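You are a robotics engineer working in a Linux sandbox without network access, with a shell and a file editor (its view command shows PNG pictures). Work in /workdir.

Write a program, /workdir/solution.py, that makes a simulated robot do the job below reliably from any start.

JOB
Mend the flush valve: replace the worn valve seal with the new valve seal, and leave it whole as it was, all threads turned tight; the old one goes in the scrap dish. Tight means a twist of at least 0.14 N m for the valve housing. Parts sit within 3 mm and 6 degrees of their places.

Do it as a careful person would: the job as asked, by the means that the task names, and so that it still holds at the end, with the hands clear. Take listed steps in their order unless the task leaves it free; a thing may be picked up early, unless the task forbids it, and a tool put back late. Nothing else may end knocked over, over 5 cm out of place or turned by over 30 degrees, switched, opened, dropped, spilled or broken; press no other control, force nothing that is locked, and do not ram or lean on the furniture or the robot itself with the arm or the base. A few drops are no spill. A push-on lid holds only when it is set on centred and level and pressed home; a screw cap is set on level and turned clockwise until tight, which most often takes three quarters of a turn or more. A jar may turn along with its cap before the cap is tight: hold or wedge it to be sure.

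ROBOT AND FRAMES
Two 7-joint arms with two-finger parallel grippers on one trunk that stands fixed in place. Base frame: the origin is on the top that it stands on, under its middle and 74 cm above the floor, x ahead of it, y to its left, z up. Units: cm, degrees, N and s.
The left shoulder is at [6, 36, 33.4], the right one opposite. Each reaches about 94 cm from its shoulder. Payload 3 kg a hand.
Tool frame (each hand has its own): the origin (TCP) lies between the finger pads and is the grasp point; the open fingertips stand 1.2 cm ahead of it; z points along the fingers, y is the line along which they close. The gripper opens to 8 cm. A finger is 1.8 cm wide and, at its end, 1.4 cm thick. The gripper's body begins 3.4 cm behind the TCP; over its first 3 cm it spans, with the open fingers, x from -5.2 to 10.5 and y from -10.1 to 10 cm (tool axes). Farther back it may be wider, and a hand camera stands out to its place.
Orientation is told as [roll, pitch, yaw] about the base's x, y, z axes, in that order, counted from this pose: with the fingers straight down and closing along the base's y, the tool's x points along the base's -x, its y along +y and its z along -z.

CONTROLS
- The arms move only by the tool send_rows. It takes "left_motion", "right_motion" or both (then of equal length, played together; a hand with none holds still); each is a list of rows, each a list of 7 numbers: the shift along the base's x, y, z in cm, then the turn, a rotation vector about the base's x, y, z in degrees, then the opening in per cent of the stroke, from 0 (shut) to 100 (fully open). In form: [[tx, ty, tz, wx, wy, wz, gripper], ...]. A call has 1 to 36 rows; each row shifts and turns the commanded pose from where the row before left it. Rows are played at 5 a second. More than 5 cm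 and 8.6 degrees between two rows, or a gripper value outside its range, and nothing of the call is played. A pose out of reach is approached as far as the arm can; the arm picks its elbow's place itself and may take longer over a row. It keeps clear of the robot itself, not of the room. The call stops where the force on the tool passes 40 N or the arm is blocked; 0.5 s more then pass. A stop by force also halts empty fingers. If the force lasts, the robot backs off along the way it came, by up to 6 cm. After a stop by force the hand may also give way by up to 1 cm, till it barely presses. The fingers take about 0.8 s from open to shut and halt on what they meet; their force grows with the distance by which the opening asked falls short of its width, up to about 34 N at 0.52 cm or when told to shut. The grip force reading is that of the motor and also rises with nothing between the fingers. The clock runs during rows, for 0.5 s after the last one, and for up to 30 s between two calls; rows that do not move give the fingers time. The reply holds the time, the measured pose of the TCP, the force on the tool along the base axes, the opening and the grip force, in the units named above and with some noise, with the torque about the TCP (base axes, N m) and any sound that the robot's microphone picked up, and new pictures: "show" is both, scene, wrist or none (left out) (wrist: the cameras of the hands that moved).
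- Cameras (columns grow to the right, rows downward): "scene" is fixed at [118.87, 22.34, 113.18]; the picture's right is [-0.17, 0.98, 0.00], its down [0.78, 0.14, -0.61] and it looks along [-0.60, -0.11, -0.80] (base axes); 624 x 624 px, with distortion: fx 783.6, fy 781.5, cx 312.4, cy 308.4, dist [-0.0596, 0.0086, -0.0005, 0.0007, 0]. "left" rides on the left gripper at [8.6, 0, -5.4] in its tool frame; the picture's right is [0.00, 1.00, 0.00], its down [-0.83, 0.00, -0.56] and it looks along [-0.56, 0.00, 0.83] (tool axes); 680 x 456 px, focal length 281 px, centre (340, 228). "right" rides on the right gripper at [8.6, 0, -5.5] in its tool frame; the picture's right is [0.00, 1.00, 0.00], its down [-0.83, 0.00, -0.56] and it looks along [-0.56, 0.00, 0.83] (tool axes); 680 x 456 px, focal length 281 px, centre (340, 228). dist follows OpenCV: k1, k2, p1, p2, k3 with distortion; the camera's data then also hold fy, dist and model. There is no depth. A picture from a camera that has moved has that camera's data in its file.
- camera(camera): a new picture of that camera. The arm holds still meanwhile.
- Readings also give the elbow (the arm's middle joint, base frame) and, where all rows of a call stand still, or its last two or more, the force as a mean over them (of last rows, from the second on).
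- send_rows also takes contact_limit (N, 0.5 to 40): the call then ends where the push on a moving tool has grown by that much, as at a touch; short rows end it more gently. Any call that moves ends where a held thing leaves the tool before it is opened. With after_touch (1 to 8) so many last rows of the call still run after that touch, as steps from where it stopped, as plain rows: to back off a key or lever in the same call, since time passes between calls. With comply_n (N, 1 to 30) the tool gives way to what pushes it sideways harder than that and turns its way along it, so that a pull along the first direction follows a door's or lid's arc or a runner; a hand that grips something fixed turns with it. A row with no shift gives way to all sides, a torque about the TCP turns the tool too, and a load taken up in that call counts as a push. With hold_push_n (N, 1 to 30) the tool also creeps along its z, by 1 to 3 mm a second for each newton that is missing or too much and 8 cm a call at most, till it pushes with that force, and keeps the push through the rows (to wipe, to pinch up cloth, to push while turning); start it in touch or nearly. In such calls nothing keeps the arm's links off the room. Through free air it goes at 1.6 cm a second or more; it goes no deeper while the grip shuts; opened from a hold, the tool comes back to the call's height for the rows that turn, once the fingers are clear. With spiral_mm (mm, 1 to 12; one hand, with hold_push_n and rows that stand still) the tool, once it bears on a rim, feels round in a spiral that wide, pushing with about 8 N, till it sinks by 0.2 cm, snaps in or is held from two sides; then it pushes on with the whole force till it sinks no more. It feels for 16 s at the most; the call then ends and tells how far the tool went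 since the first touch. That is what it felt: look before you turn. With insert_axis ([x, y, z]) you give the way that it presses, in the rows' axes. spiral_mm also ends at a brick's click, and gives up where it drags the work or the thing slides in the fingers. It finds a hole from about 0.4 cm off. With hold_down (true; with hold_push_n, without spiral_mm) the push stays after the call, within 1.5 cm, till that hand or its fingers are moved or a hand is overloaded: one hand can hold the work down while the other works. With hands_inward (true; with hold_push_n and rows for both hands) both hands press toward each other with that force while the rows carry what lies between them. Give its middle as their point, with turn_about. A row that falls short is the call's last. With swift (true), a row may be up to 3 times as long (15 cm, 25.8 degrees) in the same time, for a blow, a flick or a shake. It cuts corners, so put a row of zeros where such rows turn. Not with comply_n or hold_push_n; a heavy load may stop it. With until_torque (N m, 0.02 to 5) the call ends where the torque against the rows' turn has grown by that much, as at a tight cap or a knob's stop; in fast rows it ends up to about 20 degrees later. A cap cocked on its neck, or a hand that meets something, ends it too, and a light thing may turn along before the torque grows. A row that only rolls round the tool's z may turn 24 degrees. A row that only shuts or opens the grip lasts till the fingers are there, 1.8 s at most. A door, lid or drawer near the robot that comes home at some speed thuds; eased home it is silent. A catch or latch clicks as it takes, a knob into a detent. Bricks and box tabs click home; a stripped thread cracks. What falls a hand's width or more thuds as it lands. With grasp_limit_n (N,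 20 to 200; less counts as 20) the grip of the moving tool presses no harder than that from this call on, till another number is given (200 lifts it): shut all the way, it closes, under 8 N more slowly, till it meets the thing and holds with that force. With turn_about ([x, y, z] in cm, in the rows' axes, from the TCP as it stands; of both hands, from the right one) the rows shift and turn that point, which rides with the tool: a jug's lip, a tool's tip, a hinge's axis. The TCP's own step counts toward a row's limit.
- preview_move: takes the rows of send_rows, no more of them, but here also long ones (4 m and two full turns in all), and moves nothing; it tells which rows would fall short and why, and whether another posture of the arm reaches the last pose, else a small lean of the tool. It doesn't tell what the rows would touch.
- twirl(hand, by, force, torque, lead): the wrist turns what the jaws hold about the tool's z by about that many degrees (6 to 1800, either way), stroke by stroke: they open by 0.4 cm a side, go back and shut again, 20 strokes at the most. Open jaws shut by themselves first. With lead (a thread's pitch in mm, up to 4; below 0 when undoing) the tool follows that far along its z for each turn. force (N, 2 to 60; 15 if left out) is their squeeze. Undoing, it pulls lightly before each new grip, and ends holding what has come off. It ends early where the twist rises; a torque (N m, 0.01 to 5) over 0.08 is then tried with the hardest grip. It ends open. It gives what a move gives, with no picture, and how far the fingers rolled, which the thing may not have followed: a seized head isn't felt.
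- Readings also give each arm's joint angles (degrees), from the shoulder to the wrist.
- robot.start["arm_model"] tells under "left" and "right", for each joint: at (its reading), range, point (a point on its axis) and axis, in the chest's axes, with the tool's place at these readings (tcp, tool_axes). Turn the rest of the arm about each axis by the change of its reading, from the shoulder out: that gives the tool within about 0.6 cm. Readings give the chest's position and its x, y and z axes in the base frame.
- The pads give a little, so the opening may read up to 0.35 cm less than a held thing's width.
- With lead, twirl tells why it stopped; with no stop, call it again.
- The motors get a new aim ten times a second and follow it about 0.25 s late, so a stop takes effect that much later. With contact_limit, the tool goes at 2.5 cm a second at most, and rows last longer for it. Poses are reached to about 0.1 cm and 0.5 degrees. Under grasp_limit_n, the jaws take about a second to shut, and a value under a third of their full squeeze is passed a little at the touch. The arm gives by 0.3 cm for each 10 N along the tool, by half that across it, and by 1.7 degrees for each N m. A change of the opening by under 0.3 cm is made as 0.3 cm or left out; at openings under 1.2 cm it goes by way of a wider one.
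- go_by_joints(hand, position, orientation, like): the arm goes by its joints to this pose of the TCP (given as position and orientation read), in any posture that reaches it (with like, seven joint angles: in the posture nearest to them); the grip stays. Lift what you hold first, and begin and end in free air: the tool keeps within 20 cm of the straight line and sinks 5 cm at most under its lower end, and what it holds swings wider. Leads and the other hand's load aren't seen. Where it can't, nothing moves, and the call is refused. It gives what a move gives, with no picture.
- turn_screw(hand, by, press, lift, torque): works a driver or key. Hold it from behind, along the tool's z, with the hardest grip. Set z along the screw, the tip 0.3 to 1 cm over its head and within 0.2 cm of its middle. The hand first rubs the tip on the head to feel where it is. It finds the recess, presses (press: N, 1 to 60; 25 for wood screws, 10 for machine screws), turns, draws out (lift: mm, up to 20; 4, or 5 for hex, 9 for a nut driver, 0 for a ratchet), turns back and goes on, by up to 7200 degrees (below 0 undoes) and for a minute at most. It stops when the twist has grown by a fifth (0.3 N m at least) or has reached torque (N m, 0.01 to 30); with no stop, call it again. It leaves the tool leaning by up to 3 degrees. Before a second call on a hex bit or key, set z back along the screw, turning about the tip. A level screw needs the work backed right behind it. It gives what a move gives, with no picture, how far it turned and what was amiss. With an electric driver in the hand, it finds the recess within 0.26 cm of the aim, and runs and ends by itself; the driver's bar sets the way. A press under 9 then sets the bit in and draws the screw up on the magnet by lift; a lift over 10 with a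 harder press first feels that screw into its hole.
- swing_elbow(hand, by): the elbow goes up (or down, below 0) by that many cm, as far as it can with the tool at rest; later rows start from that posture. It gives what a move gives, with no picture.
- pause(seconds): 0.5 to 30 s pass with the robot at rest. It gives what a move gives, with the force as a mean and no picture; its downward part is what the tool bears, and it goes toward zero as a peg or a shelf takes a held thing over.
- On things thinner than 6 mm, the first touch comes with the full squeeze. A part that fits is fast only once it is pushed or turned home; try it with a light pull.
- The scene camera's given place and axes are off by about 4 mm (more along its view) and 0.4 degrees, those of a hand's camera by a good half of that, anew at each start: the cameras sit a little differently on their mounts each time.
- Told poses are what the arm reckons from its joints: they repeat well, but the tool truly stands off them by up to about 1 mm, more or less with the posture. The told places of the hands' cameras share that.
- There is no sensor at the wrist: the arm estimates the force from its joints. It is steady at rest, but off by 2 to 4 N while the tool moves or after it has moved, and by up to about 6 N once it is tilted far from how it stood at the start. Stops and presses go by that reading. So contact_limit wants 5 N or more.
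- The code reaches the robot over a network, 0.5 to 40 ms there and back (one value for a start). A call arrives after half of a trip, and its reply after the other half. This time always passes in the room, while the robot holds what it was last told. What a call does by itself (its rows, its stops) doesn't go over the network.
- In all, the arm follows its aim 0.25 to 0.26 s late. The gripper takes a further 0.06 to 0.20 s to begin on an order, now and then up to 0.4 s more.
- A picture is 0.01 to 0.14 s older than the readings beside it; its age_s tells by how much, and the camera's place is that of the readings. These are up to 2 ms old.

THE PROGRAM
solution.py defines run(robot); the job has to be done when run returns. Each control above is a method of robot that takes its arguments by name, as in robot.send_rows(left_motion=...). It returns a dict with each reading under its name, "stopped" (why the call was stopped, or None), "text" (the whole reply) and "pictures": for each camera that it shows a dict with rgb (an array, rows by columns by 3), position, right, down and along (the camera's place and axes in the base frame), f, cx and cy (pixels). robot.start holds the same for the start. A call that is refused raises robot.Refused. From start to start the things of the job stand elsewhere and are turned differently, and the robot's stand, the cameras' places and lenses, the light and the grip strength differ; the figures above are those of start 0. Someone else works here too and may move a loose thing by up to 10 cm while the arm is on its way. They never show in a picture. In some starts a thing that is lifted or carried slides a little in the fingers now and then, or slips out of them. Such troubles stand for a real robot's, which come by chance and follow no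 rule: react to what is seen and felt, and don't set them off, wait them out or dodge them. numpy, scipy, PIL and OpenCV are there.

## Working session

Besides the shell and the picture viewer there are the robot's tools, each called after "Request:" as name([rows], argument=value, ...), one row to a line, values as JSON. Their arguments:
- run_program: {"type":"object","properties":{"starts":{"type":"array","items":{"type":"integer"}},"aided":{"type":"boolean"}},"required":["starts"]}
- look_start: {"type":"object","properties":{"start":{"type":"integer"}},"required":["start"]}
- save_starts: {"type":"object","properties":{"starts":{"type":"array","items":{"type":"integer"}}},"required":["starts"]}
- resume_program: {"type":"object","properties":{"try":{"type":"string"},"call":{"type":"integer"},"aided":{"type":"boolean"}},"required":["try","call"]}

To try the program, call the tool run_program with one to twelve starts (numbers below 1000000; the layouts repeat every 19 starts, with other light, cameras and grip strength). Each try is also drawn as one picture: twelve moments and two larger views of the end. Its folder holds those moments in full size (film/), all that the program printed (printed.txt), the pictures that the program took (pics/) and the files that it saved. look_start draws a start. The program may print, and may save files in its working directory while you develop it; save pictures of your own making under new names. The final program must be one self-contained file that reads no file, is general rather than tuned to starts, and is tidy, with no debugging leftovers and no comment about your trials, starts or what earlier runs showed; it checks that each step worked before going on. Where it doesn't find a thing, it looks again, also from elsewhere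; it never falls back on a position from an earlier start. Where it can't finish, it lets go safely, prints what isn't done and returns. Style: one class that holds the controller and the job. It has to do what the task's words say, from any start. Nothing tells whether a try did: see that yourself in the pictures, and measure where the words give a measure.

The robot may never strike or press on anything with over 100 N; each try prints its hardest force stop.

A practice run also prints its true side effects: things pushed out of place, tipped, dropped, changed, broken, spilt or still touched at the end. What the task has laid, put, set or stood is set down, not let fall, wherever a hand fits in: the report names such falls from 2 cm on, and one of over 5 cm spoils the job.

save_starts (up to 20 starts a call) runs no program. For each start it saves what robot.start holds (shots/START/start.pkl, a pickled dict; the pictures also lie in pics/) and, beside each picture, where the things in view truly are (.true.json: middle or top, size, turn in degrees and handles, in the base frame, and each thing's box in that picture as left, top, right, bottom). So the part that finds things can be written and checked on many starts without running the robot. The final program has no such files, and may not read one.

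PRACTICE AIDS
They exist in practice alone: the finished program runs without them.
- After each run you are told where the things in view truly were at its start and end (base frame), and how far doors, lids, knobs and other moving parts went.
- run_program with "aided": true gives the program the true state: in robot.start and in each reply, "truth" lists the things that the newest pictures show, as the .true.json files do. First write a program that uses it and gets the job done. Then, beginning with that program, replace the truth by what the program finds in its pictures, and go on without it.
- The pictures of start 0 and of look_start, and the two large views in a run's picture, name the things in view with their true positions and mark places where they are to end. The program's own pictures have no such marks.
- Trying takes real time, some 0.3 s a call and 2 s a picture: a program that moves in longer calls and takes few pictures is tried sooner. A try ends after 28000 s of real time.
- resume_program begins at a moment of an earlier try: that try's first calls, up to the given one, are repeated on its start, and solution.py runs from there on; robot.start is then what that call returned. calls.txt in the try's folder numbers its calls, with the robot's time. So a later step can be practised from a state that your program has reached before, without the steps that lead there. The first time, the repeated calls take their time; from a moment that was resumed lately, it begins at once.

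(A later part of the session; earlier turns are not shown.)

Request:
resume_program(try="033_start30", call=212, aided=true)

```text
start 30: the program ran to its end; ended at 424 s after 32 calls; force stops 0; side effects: fv seal is still touched; picture: runs/034_start30/film.png
truly, at the start (base frame, cm): valve base middle [52.6, -14.5, 6.9], turned 105.0 degrees; new valve seal middle [45.1, -35.7, 1.1], turned 99.0 degrees; valve housing middle [52.6, -14.5, 7.3], turned 105.0 degrees; flush button middle [52.6, -14.5, 13.4], turned 105.0 degrees; scrap dish top [43.6, 16.0, 0.4], turned -109.0 degrees; spares tray middle [45.1, -35.7, 0.6], turned 99.0 degrees; scrap dish middle [43.6, 16.0, 1.1], turned 71.0 degrees; valve leaflet middle [21.8, -3.8, 13.3], turned 93.0 degrees
truly, at the end (base frame, cm): valve base middle [52.6, -14.5, 6.9], turned 118.0 degrees; new valve seal middle [52.6, -14.5, 13.8], turned 145.0 degrees; valve plunger middle [61.5, -61.6, 3.2], turned 60.0 degrees; valve float middle [61.4, -61.6, 1.8], turned 60.0 degrees; valve housing middle [62.9, -45.1, 5.1], turned 142.0 degrees; flush button middle [62.9, -29.9, 1.0], turned 90.0 degrees; worn valve seal middle [44.2, 15.3, 1.1], turned 149.0 degrees; scrap dish top [43.6, 16.2, 0.4], turned -109.0 degrees; spares tray middle [45.1, -35.7, 0.6], turned 99.0 degrees; valve leaflet middle [21.8, -3.8, 13.3], turned 93.0 degrees; scrap dish middle [43.6, 16.2, 1.1], turned 71.0 degrees
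```

```bash
cd /workdir && cat runs/034_start30/log.txt | cut -c1-260 | head -120; cat dev/x1.py
```

```text
resume (np.float64(0.10000000000000142), '/workdir/runs/033_start30/state_6.pkl')
   .213 389s r 24  p[45.02, -35.78, 13.79] o[-0.4, 0.2, -15.1] f[0.5, -0.1, -0.6] tz0.17 w5.91 
  spot#214 seal 2 [ 45.03 -35.7    0.4 ] 0.0 err [-0.07 -0.    0.  ] yaw 99.0 tilt 0
   .215 390s r 2  p[45.01, -35.79, 13.78] o[-0.4, 0.2, -15.1] f[0.6, -0.1, -0.3] tz0.18 w6.21 
   .216 392s r 6  p[45.1, -35.68, 4.76] o[0.0, 0.0, -15.1] f[0.1, 0.4, -1.2] tz0.1 w6.21 
  spot#217 seal 2 [ 45.1  -35.69   0.4 ] 0.0 err [0.   0.01 0.  ] yaw 99.0 tilt 0
   .218 392s r 2  p[45.07, -35.69, 3.79] o[0.1, 0.0, -15.1] f[1.0, -0.6, -0.6] tz-0.08 w6.21 
   .219 394s r 5 {'contact_limit': 8} p[45.08, -35.7, 2.45] o[0.1, 0.0, -14.6] f[0.1, 0.7, 0.5] tz0.09 w6.21 
   .220 395s r 4 {'contact_limit': 7} p[45.15, -35.68, 1.76] o[0.1, 0.0, -15.2] f[0.0, 0.2, 0.2] tz0.0 w6.21 
   .221 397s r 2  p[45.16, -35.68, 1.76] o[0.1, 0.0, -15.2] f[0.1, 0.2, 0.4] tz-0.01 w3.57 
  learn#222 seal [ 44.98 -35.56   0.4 ] up [-0. -0.] err [ 0.08  0.04 -0.  ] yaw 0 94.0 tilt 0
   .223 399s r 7  p[45.09, -35.66, 13.72] o[0.1, 0.0, -15.2] f[-0.1, 0.3, -2.1] tz0.14 w3.57 
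   .224 403s r 14  p[52.76, -14.39, 19.43] o[-0.1, -0.1, 36.7] f[-0.4, 0.6, -0.2] tz0.12 w3.57 
  check#225 seal [ 52.5  -14.55  18.1 ] up [-0.  0.] err [-0.1  -0.05 -0.  ] yaw 52 145.0 tilt 0
  spot#225 valve 2 [ 52.48 -14.57   0.  ] 118.0 err [-0.02  0.03  0.  ] yaw 118.0 tilt 0
   .226 405s r 7  p[52.81, -14.46, 16.67] o[-0.1, 0.0, 36.7] f[0.3, 0.2, 0.3] tz0.11 w3.57 
   .227 406s r 3  p[52.73, -14.35, 16.02] o[0.4, 0.1, 36.6] f[0.7, -0.4, -0.9] tz0.12 w3.57 
   .228 407s r 2  p[52.72, -14.4, 15.61] o[-0.1, -0.1, 36.6] f[0.4, -0.6, -0.3] tz0.05 w3.57 
SAVED 228
    TRUE seal (array([ 52.6, -14.5,  14.2]), 145.0, 0) valve (array([ 52.5, -14.6,   0. ]), 118.0, 0)
   .230 408s r 3  p[52.74, -14.42, 15.48] o[-0.1, -0.1, 36.6] f[0.5, 0.0, 0.4] tz0.01 w3.57 
   .231 409s r 3  p[52.77, -14.41, 15.38] o[-0.1, -0.1, 36.6] f[-0.1, -0.5, 0.7] tz-0.05 w3.57 
   .232 410s r 3  p[52.74, -14.4, 15.26] o[-0.1, -0.1, 36.6] f[0.2, -0.6, -0.3] tz0.03 w3.57 
   .233 412s r 3  p[52.75, -14.42, 15.16] o[-0.1, -0.1, 36.6] f[1.0, -0.4, 0.1] tz0.11 w3.57 
   .234 413s r 3  p[52.73, -14.42, 15.06] o[-0.1, -0.1, 36.6] f[1.0, -0.6, -0.7] tz0.06 w3.57 
   .235 414s r 3  p[52.74, -14.42, 14.95] o[-0.1, -0.1, 36.6] f[0.6, -0.1, -0.6] tz0.01 w3.57 
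   .236 416s r 3  p[52.75, -14.41, 14.91] o[-0.1, -0.1, 36.6] f[0.8, 0.2, -0.1] tz0.05 w4.26 
   .237 417s r 3  p[52.73, -14.41, 14.88] o[-0.1, -0.1, 36.6] f[0.6, -0.2, 2.2] tz0.0 w4.26 
   .238 418s r 3  p[52.73, -14.41, 14.87] o[-0.1, -0.1, 36.6] f[-0.6, -0.9, 5.0] tz0.01 w4.26 
   .239 419s r 3  p[52.74, -14.41, 14.87] o[-0.1, -0.1, 36.6] f[-1.2, -1.1, 7.0] tz-0.01 w4.26 
   .240 420s r 3  p[52.76, -14.4, 14.86] o[-0.2, -0.1, 36.6] f[-1.7, -1.1, 9.0] tz-0.01 w4.26 
   .241 421s r 3  p[52.81, -14.38, 14.52] o[-0.1, -0.2, 36.6] f[0.1, 0.4, 4.2] tz0.17 w4.26 
   .242 422s r 3  p[52.81, -14.38, 14.52] o[-0.1, -0.2, 36.6] f[0.1, 0.7, 4.0] tz0.17 w4.26 
   .243 424s r 3  p[52.82, -14.41, 14.44] o[-0.2, -0.3, 36.6] f[1.3, 1.4, 4.5] tz0.12 w4.26 
    TRUE seal (array([ 52.6, -14.5,  13.1]), 145.0, 0) valve (array([ 52.6, -14.5,   0. ]), 118.0, 0)
def main(j):
    hand=j.bring("seal")
    j.save(20); print('SAVED',j.robot.n)
    def tr():
        j.snap(hand); print('    TRUE seal',j.tr('seal'),'valve',j.tr('valve'))
    tr()
    for k in range(14):
        j.nudge(hand,-0.1)
        if j.push(hand)>13: break
    tr()
```

```bash
cd /workdir && wc -l src/*.py && cat src/a_head.py src/a_xmodels.py src/b_init.py src/d_motion.py
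```

```text
  186 src/a_head.py
  155 src/a_view.py
   62 src/a_xmodels.py
   41 src/b_init.py
  176 src/c_kin.py
  202 src/d_motion.py
  151 src/e_see.py
   97 src/f_plan.py
  138 src/g_hand.py
  386 src/h_job.py
   42 src/i_run.py
    4 src/z_run.py
 1640 total
"""Mend the flush valve: strip it, change its seal and build it up again.

Lengths are in cm, angles in degrees, forces in N; poses are 4 x 4 matrices in the base frame.
"""
import itertools

import cv2
import numpy as np
from scipy import ndimage
from scipy.spatial.transform import Rotation

HANDS = ("left", "right")
OTHER = {"left": "right", "right": "left"}
SIDEWAYS = np.array([0.0, 1.0, 0.0])
UP = np.array([0.0, 0.0, 1.0])
FINGERS_DOWN = np.diag([-1.0, 1.0, -1.0])
AZIMUTHS = np.arange(0.0, 360.0, 15.0)
FINGERTIPS = 1.25  # how far they stand ahead of the grasp point
STIFFNESS = 21.0  # N for each cm that the arm and the pads give along the tool
UNEASE = np.array([0.003, 0.008, 0.006, 0.004, 0.005, 0.003, 0.004])  # a degree off mid-range
REST = (25.0, 66.0, 46.0)  # where the left hand waits; the right one waits opposite
LOOKOUTS = [(24.0, 8.0, 46.0), (55.0, 5.0, 44.0), (52.0, 42.0, 44.0)]

# Balls that cover the right wrist and hand (the left is their mirror image):
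# x, y, z in the tool frame, and radius.
HAND_BALLS = np.array(
    [(0, 0, -b, 4.9) for b in (13.5, 19, 25)]
    + [(0, y, -b, 2.4) for y in (-8, -4, 0, 4, 8) for b in (5.4, 8.5)]
    + [(0, y, -b, 1.4) for y in (-4.8, 4.8) for b in (0, 2.5)]
    + [(0, -7, -13, 2.8), (-4, 0, -6, 2.2), (9.3, 0, -6.3, 2.0), (5.5, 0, -8, 1.2)])
# Upright cylinders that cover the trunk and the arms' columns: x, y, radius, top.
TRUNK_POSTS = [(1, 0, 7.5, 16), (-3, 0, 3.0, 120),
               (6, 36, 7, 36), (1, 36, 11, 8), (6, -36, 7, 36), (1, -36, 11, 8)]
# The same for the things of the job: radius, top.
THING_POSTS = {"valve": [(6.6, 1.1), (2.9, 14.3)], "dish": [(7.2, 2.2)], "tray": [(7.2, 1.1)],
               "seal": [(2.2, 1.8)], "worn seal": [(2.2, 1.8)], "button": [(2.1, 1.9)],
               "housing": [(2.9, 10.2)], "plunger": [(2.2, 6.4)]}

# The map of the table top: corner, cell size and number of cells along x, y and z.
MAP_CORNER = np.array([-30.0, -90.0, 0.0])
MAP_CELL = 1.5
MAP_SHAPE = (88, 121, 32)
TALLEST = 28.0  # taken as the height of whatever cannot be seen over


def first(items):
    return next(iter(items), None)


def cross_matrix(axis):
    return np.cross(np.eye(3), axis)


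def spin(axis, degrees):
    """Rotation matrices about one unit axis."""
    k = cross_matrix(axis)
    angle = np.radians(np.asarray(degrees, float))[..., None, None]
    return np.eye(3) + np.sin(angle) * k + (1 - np.cos(angle)) * (k @ k)


def apply(matrix, vector):
    return (matrix @ np.asarray(vector)[..., None])[..., 0]


def transposed(matrix):
    return np.swapaxes(matrix, -1, -2)


def wrapped(degrees, period=360):
    return (degrees + period / 2) % period - period / 2


def heading(azimuth):
    return apply(spin(UP, azimuth), np.array([1.0, 0.0, 0.0]))


def at_height(place, z):
    return np.array([place[0], place[1], z], float)


def make_pose(position, rotation):
    position, rotation = np.asarray(position, float), np.asarray(rotation, float)
    pose = np.zeros(np.broadcast_shapes(position.shape[:-1], rotation.shape[:-2]) + (4, 4))
    pose[..., :3, :3], pose[..., :3, 3], pose[..., 3, 3] = rotation, position, 1
    return pose


def hand_pose(position, azimuth, lean=0.0):
    """The hand leans from upright till it points along the azimuth; its camera is on that side."""
    return make_pose(position, spin(UP, azimuth + 180) @ spin(SIDEWAYS, lean) @ FINGERS_DOWN)


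def stance(pose):
    """The azimuth and the lean of a hand."""
    azimuth = np.degrees(np.arctan2(pose[1, 1], pose[0, 1])) + 90
    return azimuth, np.degrees(np.arctan2(pose[:3, 2] @ heading(azimuth), -pose[2, 2]))


def roll_pitch_yaw(pose):
    """The orientation of a hand as the robot tells it."""
    turn = pose[:3, :3] @ FINGERS_DOWN
    yaw = np.degrees(np.arctan2(turn[1, 0], turn[0, 0]))
    rest = spin(UP, -yaw) @ turn
    return [*np.degrees(np.arctan2(-rest[[1, 2], [2, 0]], rest[[1, 0], [1, 0]])).tolist(), float(yaw)]


def on_side(hand, point):
    return np.multiply(point, (1, 1 if hand == "left" else -1, 1))


def shifted(pose, shift):
    return make_pose(pose[..., :3, 3] + shift, pose[..., :3, :3])


def lifted_to(pose, z):
    return shifted(pose, UP * (z - pose[2, 3]))


def turn_between(first, second):
    return Rotation.from_matrix(second[:3, :3] @ first[:3, :3].T).as_rotvec(degrees=True)


def mismatch(first, second):
    """How far poses are apart, a turn of 4 degrees counting as about 1 cm."""
    return np.linalg.norm((first - second)[..., :3, :], axis=-2) @ (10, 10, 0, 1)


def line(first, second, step=4.0, turn_step=8.0):
    """Evenly spaced poses from just after the first up to the second."""
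    shift, turn = second[:3, 3] - first[:3, 3], turn_between(first, second)
    count = int(np.ceil(max(np.linalg.norm(shift) / step, np.linalg.norm(turn) / turn_step, 1)))
    part = np.arange(1, count + 1)[:, None] / count
    turns = Rotation.from_rotvec(part * turn, degrees=True).as_matrix()
    return make_pose(first[:3, 3] + part * shift, turns @ first[:3, :3])


def polyline(*poses):
    return np.concatenate([poses[0][None]] + [line(a, b) for a, b in zip(poses, poses[1:])])


def sweep(pivot, first, second, long_way):
    """Poses that swing round an upright pivot, the hand turning the short or the long way."""
    ends = []
    for pose in (first, second):
        x, y, _ = pose[:3, 3] - pivot
        ends.append(np.array([np.hypot(x, y), np.degrees(np.arctan2(y, x)), pose[2, 3], *stance(pose)]))
    change = ends[1] - ends[0]
    twist = wrapped(change[3] - change[1])
    change[3] = change[1] + twist - 360 * np.sign(twist) * long_way
    around = np.radians(change[1]) * max(ends[0][0], ends[1][0])
    count = int(max(np.linalg.norm([change[0], around, change[2]]) / 4, np.hypot(*change[3:]) / 7.5)) + 1
    radius, bearing, z, azimuth, lean = (ends[0] + np.linspace(0, 1, count + 1)[:, None] * change).T
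    points = at_height(pivot, 0) + radius[:, None] * heading(bearing) + z[:, None] * UP
    return hand_pose(points, azimuth, lean)


def padded(paths):
    """Paths in one array, the shorter ones resting at their ends."""
    longest = max(len(path) for path in paths)
    return np.array([path[np.minimum(np.arange(longest), len(path) - 1)] for path in paths])


def ball_gaps(first, second):
    """The gap between each ball of one set and each of another; a ball is x, y, z and radius."""
    a, b = first[..., :3], second[..., :3]
    squares = (a ** 2).sum(-1)[..., :, None] + (b ** 2).sum(-1)[..., None, :] - 2 * a @ transposed(b)
    return np.sqrt(np.maximum(squares, 0)) - first[..., :, None, 3] - second[..., None, :, 3]


def angle_about(axis, first, second):
    """The turn about the axis that takes the first vector towards the second."""
    flat = (first * second).sum(-1) - (first @ axis) * (second @ axis)
    return np.degrees(np.arctan2(np.cross(first, second) @ axis, flat))


def two_turns(outer, inner, source, goal, branch):
    """Turns about two crossing axes that take source to goal, and whether there are any."""
    cosine, normal = outer @ inner, np.cross(outer, inner)
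    a = (cosine * (source @ inner) - goal @ outer) / (cosine ** 2 - 1)
    b = (cosine * (goal @ outer) - source @ inner) / (cosine ** 2 - 1)
    rest = ((goal * goal).sum(-1) - a ** 2 - b ** 2 - 2 * a * b * cosine) / (normal @ normal)
    middle = a[:, None] * outer + b[:, None] * inner
    middle += branch * np.sqrt(np.maximum(rest, 0))[:, None] * normal
    return angle_about(outer, middle, goal), angle_about(inner, source, middle), rest >= 0




# Colours as tints: their middle and how far they spread.
COLOURS = {"wood": ((0.0, 0.0, -0.2), (0.07, 0.09, 1.5)),
           "blue": ((-0.55, -0.66, -0.8), (0.33, 0.3, 1.5)),
           "red": ((0.95, -0.16, -0.5), (0.52, 0.35, 1.5)),
           "yellow": ((0.05, 0.85, -0.1), (0.3, 0.5, 1.5)),
           "brown": ((0.2, 0.1, -1.0), (0.22, 0.28, 0.6)),
           "pale": ((-0.18, -0.33, 0.0), (0.16, 0.18, 0.9)),
           "slate": ((-0.22, -0.37, -0.9), (0.17, 0.2, 0.8)),
           "black": ((-0.19, -0.33, -1.3), (0.22, 0.28, 0.9))}
OUTLINE_POINTS = 90
# The things as convex solids, top first, each with its foot at the origin.
SOLIDS = {"button": [("pale", body((2.08, 0), (2.08, 1.7), (1.9, 1.9)))],
          "housing": [("blue", body((2.8, -0.1), (2.8, 9.5), (2.1, 10.2)))],
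          "plunger": [(None, body((0.9, 3), (0.9, 6.4))), ("yellow", body((2.17, 0.55), (2.17, 2.95))),
                      (None, body((2.05, 0), (2.05, 0.5)))],
          "seal": [("red", body((2.22, 0), (2.22, 0.45), (1.92, 1.4)))],
          "worn seal": [("brown", body((2.22, 0), (2.22, 0.45), (1.92, 1.4)))],
          "base": [(None, body((0.4, 3.4), (0.4, 13.8))), (None, body((3.1, 1.1), (3.1, 2.2), (2.5, 3.4))),
                   ("slate", body((1.66, 0.3), (1.66, 1.05), stretch=(4.1, 2.5)))],
          "dish": [("black", body((1.5, 0), (1.5, 2.2), stretch=(3.85, 3.85)))]}
# Heights of the parts' feet in the whole valve, top part first, and of the tip of its rod.
SEATS = {"button": 12.4, "housing": 2.2, "plunger": 4.8, "worn seal": 3.4, "seal": 3.4, "base": 0.0}
ROD_TIP = 13.8
TRAY_FLOOR = 0.4
THREAD = 720.0  # degrees from where the housing catches to where it is tight
STROKE = 96.0
# How things are held: height of the grip over the foot, their width, and their own height.
GRIPS = {"button": (1.45, 4.1, 1.9), "housing": (9.2, 5.55, 10.2), "plunger": (6.1, 1.75, 6.4),
         "seal": (1.38, 4.0, 1.4), "worn seal": (1.5, 4.0, 1.4),
         "valve": (11.6, 5.55, 14.3), "base": (12.6, 0.75, 13.8)}
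LEANS = (0, 15, 30, 45, 60)  # those at which the whole valve may be gripped
ON_TABLE = np.eye(6)[[0, 1, 5]]
IN_HAND = np.eye(6)[:3]


def grip_pose(name, foot, azimuth, lean=0.0):
    """Where the hand grips a thing that stands at this place."""
    short = 0.3 * np.sin(np.radians(lean))
    return hand_pose(foot + UP * GRIPS[name][0] - short * heading(azimuth), azimuth, lean)


def holder_poses(place, azimuth, height):
    """A level hand that holds the valve at this height: above and behind it, behind it, and on it."""
    behind = at_height(place, height) - 12 * heading(azimuth)
    points = at_height(behind, 22), behind, at_height(place, height) - 0.4 * heading(azimuth)
    return hand_pose(np.array(points), azimuth, 90)


def down_to(pose, height):
    """The path straight down to a pose from this far above it."""
    return polyline(shifted(pose, UP * height), pose)


def yaw_of(pose):
    return np.degrees(np.arctan2(pose[1, 0], pose[0, 0]))


def turned(pose, degrees):
    """The pose turned about the upright through its own origin."""
    return make_pose(pose[:3, 3], spin(UP, degrees) @ pose[:3, :3])


class ValveJob:
    """The controller of the two arms, and the job that they do."""

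    def __init__(self, robot):
        self.robot = robot
        self.reading = dict(robot.start)
        self.arms = {hand: self.read_arm(hand) for hand in HANDS}
        self.aim = {hand: self.pose(hand) for hand in HANDS}
        self.opening = dict.fromkeys(HANDS, 100.0)
        self.idle_force = dict.fromkeys(HANDS, 0.0)
        self.mounts = dict.fromkeys(HANDS, np.eye(4))  # how each camera sits off its told place
        self.loads = dict.fromkeys(HANDS)  # what each hand carries, and how
        self.resting = dict.fromkeys(HANDS)  # the balls of each arm where it waits
        self.lost = []  # hands and what has slipped from them
        self.shunned = []  # hands and poses that they have failed to get to
        self.dice = np.random.default_rng(0)
        self.heard = ""
        self.free_space = np.zeros(MAP_SHAPE) + np.arange(MAP_SHAPE[2]) * MAP_CELL - TALLEST
        self.inland = None  # how far each cell of the table top is from its edge
        self.things = {}  # poses of what stands loose on the table
        self.stack = {name: z for name, z in SEATS.items() if name != "seal"}  # what is on the valve
        self.home = None  # where the valve is to be left
        self.screwed = THREAD  # how far the housing is turned on

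    # ------------------------------------------------------------------ readings

    def pose(self, hand):
        turn = Rotation.from_euler("xyz", self.reading[hand + "_orientation"], degrees=True)
        return make_pose(self.reading[hand + "_position"], turn.as_matrix() @ FINGERS_DOWN)

    def joints(self, hand):
        return np.array(self.reading[hand + "_joint angles"])

    def width(self, hand):
        return self.reading[hand + "_gripper_width"]

    def standing(self, hand):
        return self.balls(hand, self.joints(hand))


    # ------------------------------------------------------------------ moving

    def note(self, hand, reply):
        """Take in a reply; tells why the call was stopped, if it was."""
        self.reading.update(reply)
        self.heard += "".join(reply["text"].split("heard:")[1:])
        if reply["stopped"]:
            self.aim[hand] = self.pose(hand)
        for side, load in self.loads.items():
            gone = side == hand and "left the tool" in (reply["stopped"] or "")
            if load and self.opening[side] == 0 and (gone or self.width(side) < load["width"] / 2):
                self.lose(side, load["name"])
        return reply["stopped"]

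    def lose(self, hand, name):
        """Note that a thing is no longer at the hand, and break off the step."""
        self.things[name] = make_pose(at_height(self.pose(hand)[:3, 3], 0), np.eye(3))
        self.stack.pop(name, None)
        self.loads[hand] = None
        self.lost.append((hand, name))
        raise RuntimeError(f"the {hand} hand has lost the {name}")

    def send(self, hand, poses, **options):
        """Lead the hand through poses, one a row. Tells why it stopped, if it did."""
        for begin in range(0, len(poses), 36):
            rows = []
            for pose in poses[begin:begin + 36]:
                aim, self.aim[hand] = self.aim[hand], pose
                rows.append([*(pose[:3, 3] - aim[:3, 3]), *turn_between(aim, pose), self.opening[hand]])
            reply = self.robot.send_rows(**{hand + "_motion": np.round(rows, 4).tolist()}, **options)
            if self.note(hand, reply):
                return reply["stopped"]
        return None

    def glide(self, hand, poses, **options):
        """Follow poses through free air."""
        stopped = self.send(hand, np.concatenate([poses, poses[-1:]]), **options)
        self.aim[hand] = self.pose(hand)
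        self.idle_force[hand] = self.reading[hand + "_force"][2]
        if stopped:
            raise RuntimeError(f"the {hand} hand was stopped on its way: {stopped}")

    def move(self, hand, pose, step=4.0):
        self.glide(hand, line(self.aim[hand], pose, step))

    def creep(self, hand, pose):
        """Move where things are close, and give up at a touch."""
        self.glide(hand, line(self.aim[hand], pose, 0.45), contact_limit=8)

    def feel(self, hand, pose, limit, step=0.15):
        """Move slowly until the push grows by the limit; tells whether it did."""
        stopped = self.send(hand, line(self.aim[hand], pose, step), contact_limit=limit)
        if stopped and "force" not in stopped:
            raise RuntimeError(f"the {hand} hand was stopped at its work: {stopped}")
        return bool(stopped)

    def nudge(self, hand, rise, step=0.25):
        """Shift the aim up or down while in touch, and let the hand come to rest."""
        goal = shifted(self.aim[hand], UP * rise)
        stopped = self.send(hand, np.concatenate([line(self.aim[hand], goal, step), [goal] * 2]))
        if stopped:
            raise RuntimeError(f"the {hand} hand was stopped at its work: {stopped}")

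    def push(self, hand):
        return self.reading[hand + "_force"][2] - self.idle_force[hand]

    def bear(self, hand, force):
        """Press down with this force; with none, ease off whatever the hand pushes or pulls."""
        for _ in range(3):
            if abs(force - self.push(hand)) < 2.5:
                break
            self.nudge(hand, (self.push(hand) - force) / STIFFNESS)

    def jaws(self, hand, width):
        self.opening[hand] = min(100.0, width / 0.08)
        self.send(hand, self.aim[hand][None].repeat(2, 0))

    def gets_to(self, option):
        """Try to bring a hand to the start of a planned path, in a posture that can follow it."""
        hand, goal = option["hand"], option["path"][0]
        for attempt in range(3):
            route = self.route(option) if attempt != 1 else None
            if route is not None:
                self.glide(hand, route)
            elif not self.change_posture(option):
                break
            if mismatch(self.pose(hand), goal) < 2 and self.fitness(option, self.joints(hand)[None])[0] > -1:
                self.shunned.clear()
                return True
        self.shunned.append((hand, goal))
        return False

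    def handiest(self, options):
        """The first option that needs no change of posture, or else the first of all."""
        return first(option for option in options[:16] if self.route(option) is not None) or first(options)

    def travel(self, options):
        """Take the handiest of these options that the hand gets to, and tell which it is."""
        for _ in range(min(len(options), 5)):
            option = self.handiest(options)
            if self.gets_to(option):
                return option
            options = [other for other in options if other is not option]
        raise RuntimeError("the hand does not get to its work")

    def fitness(self, option, joints):
        """What there is to spare when the option's path is begun from these postures."""
        paths = np.repeat(option["path"][None], len(joints), 0)
        _, margins = self.rate(option["hand"], joints, paths, option["other"], **option["conditions"])
        return margins.min(1) - min(option["margin"] - 1.0, 0.0)

    def route(self, option):
        """The shortest safe rows to the start of a planned path, if there are any."""
        hand, start, goal = option["hand"], self.aim[option["hand"]], option["path"][0]
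        routes = []
        for height, long_way in itertools.product((0, 26, 34, 42, 50), (False, True)):
            risen, above = (lifted_to(pose, max(pose[2, 3], height)) for pose in (start, goal))
            across = sweep(self.arms[hand]["points"][0], risen, above, long_way)
            routes.append(np.concatenate([line(start, across[0]), across[1:], line(above, goal)]))
        other = self.standing(OTHER[hand])
        joints = np.tile(self.joints(hand), (len(routes), 1))
        trace, margins = self.rate(hand, joints, padded(routes), other)
        ends = np.minimum(self.margin(hand, joints[0], other), margins[:, -1])
        spare = margins.min(1) - np.clip(ends - 0.5, -3, 0)
        safe = np.minimum(spare, self.fitness(option, trace[:, -1]))
        merits = np.minimum(safe, 2) - np.array([len(route) for route in routes]) / 20
        return routes[np.argmax(np.where(safe >= 0, merits, -np.inf))] if safe.max() >= 0 else None

    def clear_reach(self, hand, begins, ends, needed, lowest):
        """Which share of each straight way by the joints is safe, from its beginning on."""
        ways = np.linspace(begins, ends, 25, axis=1)[:, 1:]
        tools = self.tool_at(hand, ways)
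        safe = self.margin(hand, ways, self.standing(OTHER[hand])) >= needed
        safe &= (tools[..., 2, 3] >= lowest) & (tools[..., 2, 2] < 0.3)
        if self.loads[hand]:
            upright = 0.93 if self.loads[hand]["name"] == "valve" else 0.7
            safe &= (tools @ self.loads[hand]["grip"])[..., 2, 2] > upright
        return np.logical_and.accumulate(safe, 1).mean(1)

    def swing(self, hand, ends, needed, lowest):
        """Postures that lead safely from one end to the other, by two random trees that meet."""
        trees = [[[end]] for end in ends]
        for turn in range(30):
            growing, facing = trees[turn % 2], trees[1 - turn % 2][-30:]
            goals = [way[-1] for way in facing] + list(self.dice.normal(ends.mean(0), 15 + 2 * turn, (30, 7)))
            tips = np.array([way[-1] for way in growing])
            nearest = np.linalg.norm(tips[:, None] - goals, axis=2).argmin(0)
            shares = self.clear_reach(hand, tips[nearest], goals, needed, lowest)
            ways = [growing[i] + rest[::-1] for i, rest, share in zip(nearest, facing, shares) if share == 1]
            if ways:
                way = min(ways, key=lambda way: np.abs(np.diff(way, axis=0)).max(1).sum())
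                return way[::-1] if turn % 2 else way
            growing += [growing[i] + [tips[i] + (share - 0.08) * (goal - tips[i])]
                        for i, goal, share in zip(nearest, goals, shares) if share > 0.15]
        return []

    def change_posture(self, option):
        """Rise, go by the joints to above the start of a path and come down; tells if it set out."""
        hand, goal = option["hand"], option["path"][0]
        rises = np.array([[lifted_to(pose, z) for z in np.linspace(pose[2, 3], 58, 12)]
                          for pose in (self.aim[hand], goal)])
        joints = np.array([self.joints(hand), option["trace"][0]])
        trace, margins = self.rate(hand, joints, rises, self.standing(OTHER[hand]))
        fine = np.minimum.accumulate(margins, 1) >= np.minimum(margins[:, :1] - 0.5, 0)
        ends = (0, 1), np.where(fine, np.minimum(margins, 3) - abs(rises[..., 2, 3] - 46) / 15, -99).argmax(1)
        way = self.swing(hand, trace[ends], min(margins[ends].min() - 0.3, 1.5),
                         min(rises[ends][:, 2, 3].min() - 2, 22))
        if not way:
            return False
        self.move(hand, rises[ends][0])
        for begin, end in zip(way, way[1:]):
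            for posture in np.linspace(begin, end, int(np.abs(end - begin)[:6].max() / 60) + 2)[1:]:
                pose = self.tool_at(hand, posture)
                try:
                    reply = self.robot.go_by_joints(hand=hand, position=pose[:3, 3].tolist(),
                                                    orientation=roll_pitch_yaw(pose), like=posture.tolist())
                except self.robot.Refused:
                    return True
                if self.note(hand, reply):
                    raise RuntimeError(f"the {hand} arm was stopped on its way: {reply['stopped']}")
                self.aim[hand] = self.pose(hand)
        self.move(hand, goal)
        return True

    def goes_to(self, hand, poses):
        """Try to go to whichever of these poses suits the arm best."""
        options = sorted(self.options(hand, poses[:, None], self.standing(OTHER[hand])), key=self.effort)
        return any(map(self.gets_to, options[:4]))

    def effort(self, option):
        return np.abs(option["trace"][0] - self.joints(option["hand"])).max() / 60 - option["merit"]

    def rest(self, hand):
        """Take a hand to where it waits; the other one goes first if it stands in the way."""
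        def retires(side):
            spot = on_side(side, REST)
            return np.linalg.norm(self.pose(side)[:3, 3] - spot) < 2 or self.goes_to(side, hand_pose(spot, AZIMUTHS))

        if not (retires(hand) or retires(OTHER[hand]) and retires(hand)):
            raise RuntimeError(f"the {hand} hand does not get out of the way")
        self.resting[hand] = self.standing(hand)
```

```bash
cd /workdir && cat src/h_job.py src/i_run.py
```

```text
    # ------------------------------------------------------------------ the steps of the job

    def survey(self):
        """Look over the table with both hands, find the things and map the rest."""
        for hand in HANDS:
            self.move(hand, lifted_to(self.aim[hand], 44))
        self.rest("left")
        views = []
        for shift in ((0, 0, 0), (8, 10, 4), (-6, 16, 0)):
            for hand in ("right", "left"):
                own = []
                for lookout in LOOKOUTS:
                    self.goes_to(hand, hand_pose(on_side(hand, np.add(lookout, shift)), AZIMUTHS, 34))
                    own.append(self.snap(hand))
                self.rest(hand)
                self.calibrate(hand, own)
                views += own
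            missing = [name for name in ("valve", "seal", "dish") if not self.spot(views, name, (35, 0), 55)]
            if not missing:
                self.things["tray"], self.home = self.things["seal"], self.things["valve"]
                return self.chart(views)
        raise RuntimeError(f"the {missing[0]} is nowhere to be seen")

    def shift_valve(self, target, keep_yaw):
        if not self.carrying("valve"):
            self.pick("valve", lambda: self.carry_option("valve", target, LEANS, keep_yaw))
        hand = self.carrying("valve")
        options = self.put_options(hand, target, (0,) if keep_yaw else AZIMUTHS)
        self.travel(options + self.put_options(hand, target, (-8, 8, -16, 16)))
        self.set_down(hand, target[:3, 3])

    def make_room(self):
        """Move the valve if the hands cannot work on it where it stands, and it can be lifted."""
        carried = self.carrying("valve")
        if not carried and (any(self.loads.values()) or "housing" in self.stack and self.screwed < 200):
            return
        here = -1.0 if carried else self.elbow_room(self.place("valve"))
        sites = []
        for target in self.free_spots("valve", (42, 0), 16)[:40] if here < 0.5 else ():
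            margin = self.elbow_room(target[:3, 3])
            if margin > here + 1 and (carried or self.carry_option("valve", target, LEANS)):
                sites.append((margin, target))
                if margin > 2.5:
                    break
        if sites:
            self.shift_valve(max(sites, key=lambda site: site[0])[1], False)
        elif carried:
            self.shift_valve(self.home, True)

    def over_valve(self, plan):
        """Bring a hand over the valve by the first of the options that a plan gives."""
        def best():
            self.make_room()
            return first(plan())

        return self.hover("valve", best)

    def meet(self, part):
        """Bring the hand that is to hold the valve near it while a part is pulled off.

        Tells that hand, its azimuth, and the balls of its arm along the way that it is to go.
        """
        hold = self.over_valve(lambda: self.pairing(part, self.place("valve")))
        holder = hold["hand"]
        trace, _ = self.follow(holder, self.joints(holder)[None], hold["path"][None])
        return holder, AZIMUTHS[hold["number"]], self.balls(holder, trace[0])

    def join(self, hand, part, azimuth, other):
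        """Bring the pulling hand over a part, clear of the holding arm; tells its option."""
        paths = self.partner_paths(part, self.place("valve"), azimuth)
        return self.travel(self.options(hand, paths, other, skip=("valve",), close_work=True))

    def hold_valve(self, hand, azimuth, kind, height):
        """From behind the valve, grip its housing or its rod with a level hand."""
        self.jaws(hand, GRIPS[kind][1] + 2)
        self.move(hand, holder_poses(self.place("valve"), azimuth, height)[1], 2)
        if kind == "housing":
            self.confirm(hand, "valve")
        goal = holder_poses(self.place("valve"), azimuth, height)[2]
        self.move(hand, shifted(goal, -4.5 * heading(azimuth)), 2)
        self.creep(hand, goal)
        self.close_on(hand, kind)

    def leave_rod(self, hand, azimuth):
        self.jaws(hand, 1.6)
        self.move(hand, holder_poses(self.place("valve"), azimuth, self.aim[hand][2, 3])[1], 1.5)

    def pull_button(self):
        """One hand holds the housing down while the other pulls the button off."""
        if "button" in self.stack:
            holder, azimuth, _ = self.meet("button")
            self.hold_valve(holder, azimuth, "housing", 7)
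            hand = OTHER[holder]
            pull = self.join(hand, "button", azimuth, self.standing(holder))
            self.grasp(pull, "valve", "button", SEATS["button"])
            seated = shifted(self.things["valve"], UP * SEATS["button"])
            grip = np.linalg.inv(self.pose(hand)) @ seated
            self.nudge(hand, 4.5, 0.15)
            self.expect(hand, "button")
            self.aim[hand] = self.pose(hand)
            self.take(hand, "button", self.aim[hand] @ grip)
            del self.stack["button"]
            self.withdraw(hand)
            self.withdraw(holder)
        self.put_aside("button")

    def put_aside(self, part):
        hand = self.carrying(part)
        if hand:
            self.rest(OTHER[hand])
            self.park(hand)

    def stroke(self, hand, degrees, push, rate):
        """Turn the gripped housing while pressing the valve on the table, and follow the thread.

        Tells how far the base has turned along, which it does once the twist beats its friction.
        """
        start, before = self.aim[hand], self.things["valve"]
        self.bear(hand, push)
        goal = turned(self.aim[hand], degrees)
        stopped = self.send(hand, line(self.aim[hand], goal, turn_step=rate), until_torque=0.7)
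        if stopped and "torque" not in stopped:
            raise RuntimeError(f"the {hand} hand was stopped in a turn: {stopped}")
        went = turn_between(start, self.aim[hand])[2]
        self.bear(hand, 0)
        self.jaws(hand, 8)
        centred = self.look(hand, "valve") < 0.5  # then the fingers will draw it back to their axis
        along = wrapped(yaw_of(self.things["valve"]) - yaw_of(before) - went / 2, 180) + went / 2
        axis = before if centred else self.things["valve"]
        self.things["valve"] = make_pose(axis[:3, 3], turned(before, along)[:3, :3])
        self.screwed = max(self.screwed + along - went, -360)
        self.stack["housing"] = SEATS["housing"] + 0.6 * np.clip(1 - self.screwed / THREAD, 0, 1)
        return along

    def regrip(self, hand, azimuth):
        """Turn the open hand round the housing to this azimuth, and grip again."""
        self.aim[hand] = self.pose(hand)
        goal = grip_pose("housing", self.place("valve") + UP * self.stack["housing"], azimuth)
        self.glide(hand, line(self.aim[hand], goal, turn_step=20))
        self.move(hand, goal)
        self.close_on(hand, "housing")

    def unscrew_housing(self):
        """Turn the housing off, pressing the valve on the table so that it does not turn along."""
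        if "housing" in self.stack:
            option = self.over_valve(lambda: self.twist_options(self.place("valve")))
            hand, azimuth = option["hand"], stance(option["path"][0])[0]
            self.grasp(option, "valve", "housing", self.stack["housing"])
            for count in range(16):
                if self.screwed > THREAD - 20:
                    self.stroke(hand, 40, 33 if count else 24, 5)
                else:
                    self.stroke(hand, STROKE, 8, 16)
                self.regrip(hand, azimuth)
                if self.screwed < -30:
                    self.take(hand, "housing", shifted(self.things["valve"], UP * self.stack["housing"]))
                    if not self.valve_follows(hand, 1.5):
                        break
                    self.loads[hand] = None
                    self.nudge(hand, -1.5)
                    self.screwed = 100
            else:
                raise RuntimeError("the housing does not come off")
            del self.stack["housing"]
            self.move(hand, shifted(self.aim[hand], UP * 14), 1)
        self.put_aside("housing")

    def lift_plunger(self):
        """Draw the plunger, with the float on it, off the rod."""
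        if "plunger" in self.stack:
            option = self.over_valve(lambda: self.grip_options("plunger", self.goal_of("plunger")))
            hand = option["hand"]
            self.grasp(option, "valve", "plunger", SEATS["plunger"])
            self.take(hand, "plunger", self.goal_of("plunger"))
            del self.stack["plunger"]
            self.move(hand, shifted(self.aim[hand], UP * 13), 1)
        self.put_aside("plunger")

    def press_seal(self, option, height, force):
        """Press a seal down the rod with the fingertips, which sets it level; tells where it got."""
        hand, (azimuth, lean) = option["hand"], stance(option["path"][0])
        over_foot = GRIPS["seal"][2] + np.dot((FINGERTIPS, 0.95), heading(lean)[:2])
        pose = grip_pose("seal", self.place("valve"), azimuth, lean)
        self.jaws(hand, 1.5)
        for z in (ROD_TIP + 1.6, ROD_TIP + 0.4):
            self.move(hand, lifted_to(pose, z + over_foot), 2)
        self.feel(hand, lifted_to(pose, height + over_foot), force, 0.2)
        self.bear(hand, 0)
        reached = self.pose(hand)[2, 3] - over_foot
        self.withdraw(hand)
        return reached

    def draw_seal(self, hand, height):
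        """Draw the gripped worn seal up the rod to this height."""
        before = self.pose(hand)[2, 3] - self.stack["worn seal"]
        rise, self.stack["worn seal"] = height - self.stack["worn seal"], height
        self.nudge(hand, rise, 0.2)
        self.bear(hand, 0)
        self.stack["worn seal"] = self.pose(hand)[2, 3] - before
        self.expect(hand, "worn seal")

    def pull_worn_seal(self):
        """Draw the worn seal up the rod, which the other hand holds first above and then below it."""
        if "worn seal" not in self.stack:
            return
        holder, azimuth, swept = self.meet("worn seal")
        hand, seat = OTHER[holder], SEATS["worn seal"]
        pull = self.join(hand, "worn seal", azimuth, swept)
        self.confirm(hand, "valve")
        if self.stack["worn seal"] != seat and self.press_seal(pull, seat - 1.2, 22) < seat - 0.7:
            self.lose(hand, "worn seal")
        self.stack["worn seal"] = seat
        self.grasp(pull, "valve", "worn seal", seat)
        self.hold_valve(holder, azimuth, "base", ROD_TIP - 0.9)
        self.draw_seal(hand, seat + 1.8)
        self.jaws(hand, self.width(hand) + 0.8)
        self.nudge(hand, -0.6)  # clear of the seat, the pads can take more of it
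        self.close_on(hand, "worn seal")
        grip = np.linalg.inv(self.pose(hand)) @ shifted(self.things["valve"], UP * self.stack["worn seal"])
        self.draw_seal(hand, 9.3)
        self.leave_rod(holder, azimuth)
        self.hold_valve(holder, azimuth, "base", 7)
        self.draw_seal(hand, ROD_TIP + 2.5)
        self.aim[hand] = self.pose(hand)
        self.take(hand, "worn seal", self.aim[hand] @ grip)
        del self.stack["worn seal"]
        self.withdraw(hand)
        self.withdraw(holder)

    def scrap_worn_seal(self):
        """Lay the worn seal in the dish, by way of the table if that hand cannot get there."""
        def plan():
            return self.handiest(self.put_options(hand, self.goal_of("worn seal"), skip=("dish",)))

        hand = self.carrying("worn seal")
        if hand:
            self.rest(OTHER[hand])
            if not plan():
                self.park(hand)
        hand = self.fetch("worn seal", lambda: self.onward_option("worn seal"))
        self.hover("dish", plan)
        azimuth, lean = stance(self.aim[hand])
        self.set_down(hand, self.goal_of("worn seal")[:3, 3] - heading(azimuth) * lean / 45)
        if np.linalg.norm((self.place("worn seal") - self.place("dish"))[:2]) > 3.5:
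            raise RuntimeError("the worn seal is not in the dish")

    def bring(self, part, turn=None):
        """Carry a part to just over the tip of the rod, if need be at a given turn; tells the hand."""
        def seated():
            return turned(self.goal_of(part), turn or 0)

        def pick_plan():
            return self.carry_option(part, seated(), keep_yaw=turn is not None) or self.carry_option(part, seated())

        def put_plan():
            ways = [self.put_options(hand, seated(), turns, 18 - SEATS[part], ("valve",))
                    for turns in ((AZIMUTHS,) if turn is None else ((0,), AZIMUTHS))]
            return self.handiest(first(filter(None, ways)) or [])

        self.make_room()
        hand = self.fetch(part, pick_plan)
        self.hover("valve", put_plan)
        load = self.loads[hand]
        if np.linalg.norm(load["slide"]) + abs(self.width(hand) - load["width"]) > 0.35:
            raise RuntimeError(f"the {part} has slid in the fingers")
        for height in (1.6, 0.9, 0.4):
            self.move(hand, self.tool_over(hand, self.place("valve") + UP * (ROD_TIP + height)), 0.5)
        return hand

    def foot_height(self, hand):
        return (self.pose(hand) @ self.loads[hand]["grip"])[2, 3]

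    def sink(self, hand, height, limit, step=0.15):
        """Lower the load's foot to this height, unless it takes too much; tells where it got."""
        drop = self.foot_height(hand) - height
        self.feel(hand, shifted(self.aim[hand], -UP * drop), limit, step)
        self.nudge(hand, 0)
        return self.foot_height(hand)

    def thread_on(self, hand, height, force):
        """Get the load over the tip of the rod down to this height, feeling round if it catches."""
        if self.sink(hand, height - force / 2 / STIFFNESS, force) < height + 0.4:
            return
        self.bear(hand, 2)
        self.send(hand, self.aim[hand][None].repeat(3, 0), hold_push_n=force, spiral_mm=5)
        self.aim[hand] = self.pose(hand)
        if self.foot_height(hand) > height + 0.4 and self.sink(hand, height - 0.5, force) > height + 0.4:
            raise RuntimeError(f"the {self.loads[hand]['name']} does not go on the rod")

    def leave_on(self, hand, height):
        self.stack[self.loads[hand]["name"]] = height
        self.let_go(hand)
        self.withdraw(hand)
        self.look(hand, "valve")

    def fit_seal(self):
        """Start the new seal on the rod, and press it some way down."""
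        if "seal" not in self.stack:
            hand = self.bring("seal")
            self.thread_on(hand, 12.7, 22)
            self.bear(hand, 0)
            self.leave_on(hand, self.foot_height(hand))
        option = self.over_valve(lambda: self.grip_options("valve", self.things["valve"]))
        self.stack["seal"] = self.press_seal(option, 9, 30)
        if self.stack["seal"] > 10.8:
            raise RuntimeError("the seal does not slide down the rod")

    def fit_plunger(self):
        if "plunger" not in self.stack:
            hand = self.bring("plunger")
            self.thread_on(hand, 12.9, 7)
            self.sink(hand, SEATS["plunger"] - 0.2, 24, 0.25)
            self.bear(hand, 26)
            self.bear(hand, 3)
            self.check_load(self.snap(hand))
            self.stack["seal"] = self.foot_height(hand) - GRIPS["seal"][2]
            if self.stack["seal"] > SEATS["seal"] + 0.35:
                raise RuntimeError("the seal has not gone home")
            self.stack["seal"] = SEATS["seal"]
            self.leave_on(hand, SEATS["plunger"])

    def set_housing_on(self):
        if "housing" not in self.stack:
            hand = self.bring("housing")
            self.sink(hand, 5.0, 9, 0.45)
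            if self.sink(hand, 1.8, 8) > 3.3:
                raise RuntimeError("the housing does not go down on its thread")
            self.screwed = 0
            self.leave_on(hand, SEATS["housing"] + 0.6)

    def tighten_housing(self):
        """Turn the housing on till the base turns along, which under this push takes some 0.35 N m."""
        option = self.over_valve(lambda: self.twist_options(self.place("valve")))
        hand, azimuth = option["hand"], stance(option["path"][-1])[0]
        self.grasp(option, "valve", "housing", self.stack["housing"])
        self.jaws(hand, 8)
        for _ in range(20):
            self.regrip(hand, azimuth)
            degrees = np.clip(THREAD - 10 - self.screwed, 30, STROKE)
            if self.stroke(hand, -degrees, 22, degrees / 8) < -6 and self.screwed > THREAD - 150:
                self.stack["housing"] = SEATS["housing"]
                return self.withdraw(hand)
        raise RuntimeError("the housing does not get tight")

    def fit_button(self):
        """Press the button on until it snaps, or holds when it is pulled."""
        hand = self.bring("button", 0)
        self.thread_on(hand, SEATS["button"] + 0.5, 9)
        self.heard = ""
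        self.sink(hand, SEATS["button"] - 2, 30, 0.1)
        self.bear(hand, 0)
        if "snap" not in self.heard:
            if not self.valve_follows(hand, 1.2):
                raise RuntimeError("the button does not hold")
            self.nudge(hand, -1.2)
        self.leave_on(hand, SEATS["button"])

    def return_valve(self):
        """Stand the valve back as it stood, if the work has moved or turned it."""
        if "valve" in self.things:
            off = np.linalg.inv(self.home) @ self.things["valve"]
            if np.linalg.norm(off[:2, 3]) < 3 and abs(yaw_of(off)) < 18:
                return
        self.shift_valve(self.home, True)

    def clear_hands(self):
        for hand in HANDS:
            self.withdraw(hand)
        for hand in HANDS:
            self.rest(hand)

    def steps(self):
        return [("look over the table", self.survey),
                ("pull the button off", self.pull_button),
                ("unscrew the housing", self.unscrew_housing),
                ("lift the plunger off", self.lift_plunger),
                ("pull the worn seal off", self.pull_worn_seal),
                ("lay the worn seal in the scrap dish", self.scrap_worn_seal),
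                ("put the new seal on", self.fit_seal),
                ("push the seal home with the plunger", self.fit_plunger),
                ("set the housing on", self.set_housing_on),
                ("turn the housing tight", self.tighten_housing),
                ("press the button on", self.fit_button),
                ("stand the valve back in its place", self.return_valve),
                ("take the hands clear", self.clear_hands)]

    # ------------------------------------------------------------------ running the job

    def attempt(self, action, *arguments):
        """Do something; tells whether it worked, and prints why if it did not."""
        try:
            action(*arguments)
        except (RuntimeError, self.robot.Refused) as setback:
            print(f"Setback: {setback}")
            return False
        return True

    def recover(self):
        """Take the hands clear, look for whatever they have lost, and free them for a new grip."""
        for hand in sorted(HANDS, key=lambda hand: stance(self.pose(hand))[1] < 70):
            self.withdraw(hand)
        while self.lost:
            hand, name = self.lost[0]
            self.rest(OTHER[hand])
            self.hunt(hand, name, self.place(name))
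            del self.lost[0]
        for part in SEATS:
            self.put_aside(part)

    def carry_out(self, step):
        for _ in range(7):
            if self.attempt(step):
                return True
            if not any(self.attempt(self.recover) for _ in range(3)):
                break
        return False

    def work(self):
        steps = self.steps()
        for done, (_, step) in enumerate(steps):
            if not self.carry_out(step):
                if self.carrying("valve"):
                    self.attempt(self.shift_valve, self.home, False)
                self.attempt(self.clear_hands)
                print("Not done: " + "; ".join(title for title, _ in steps[done:]) + ".")
                return
        print("The flush valve is mended.")
```

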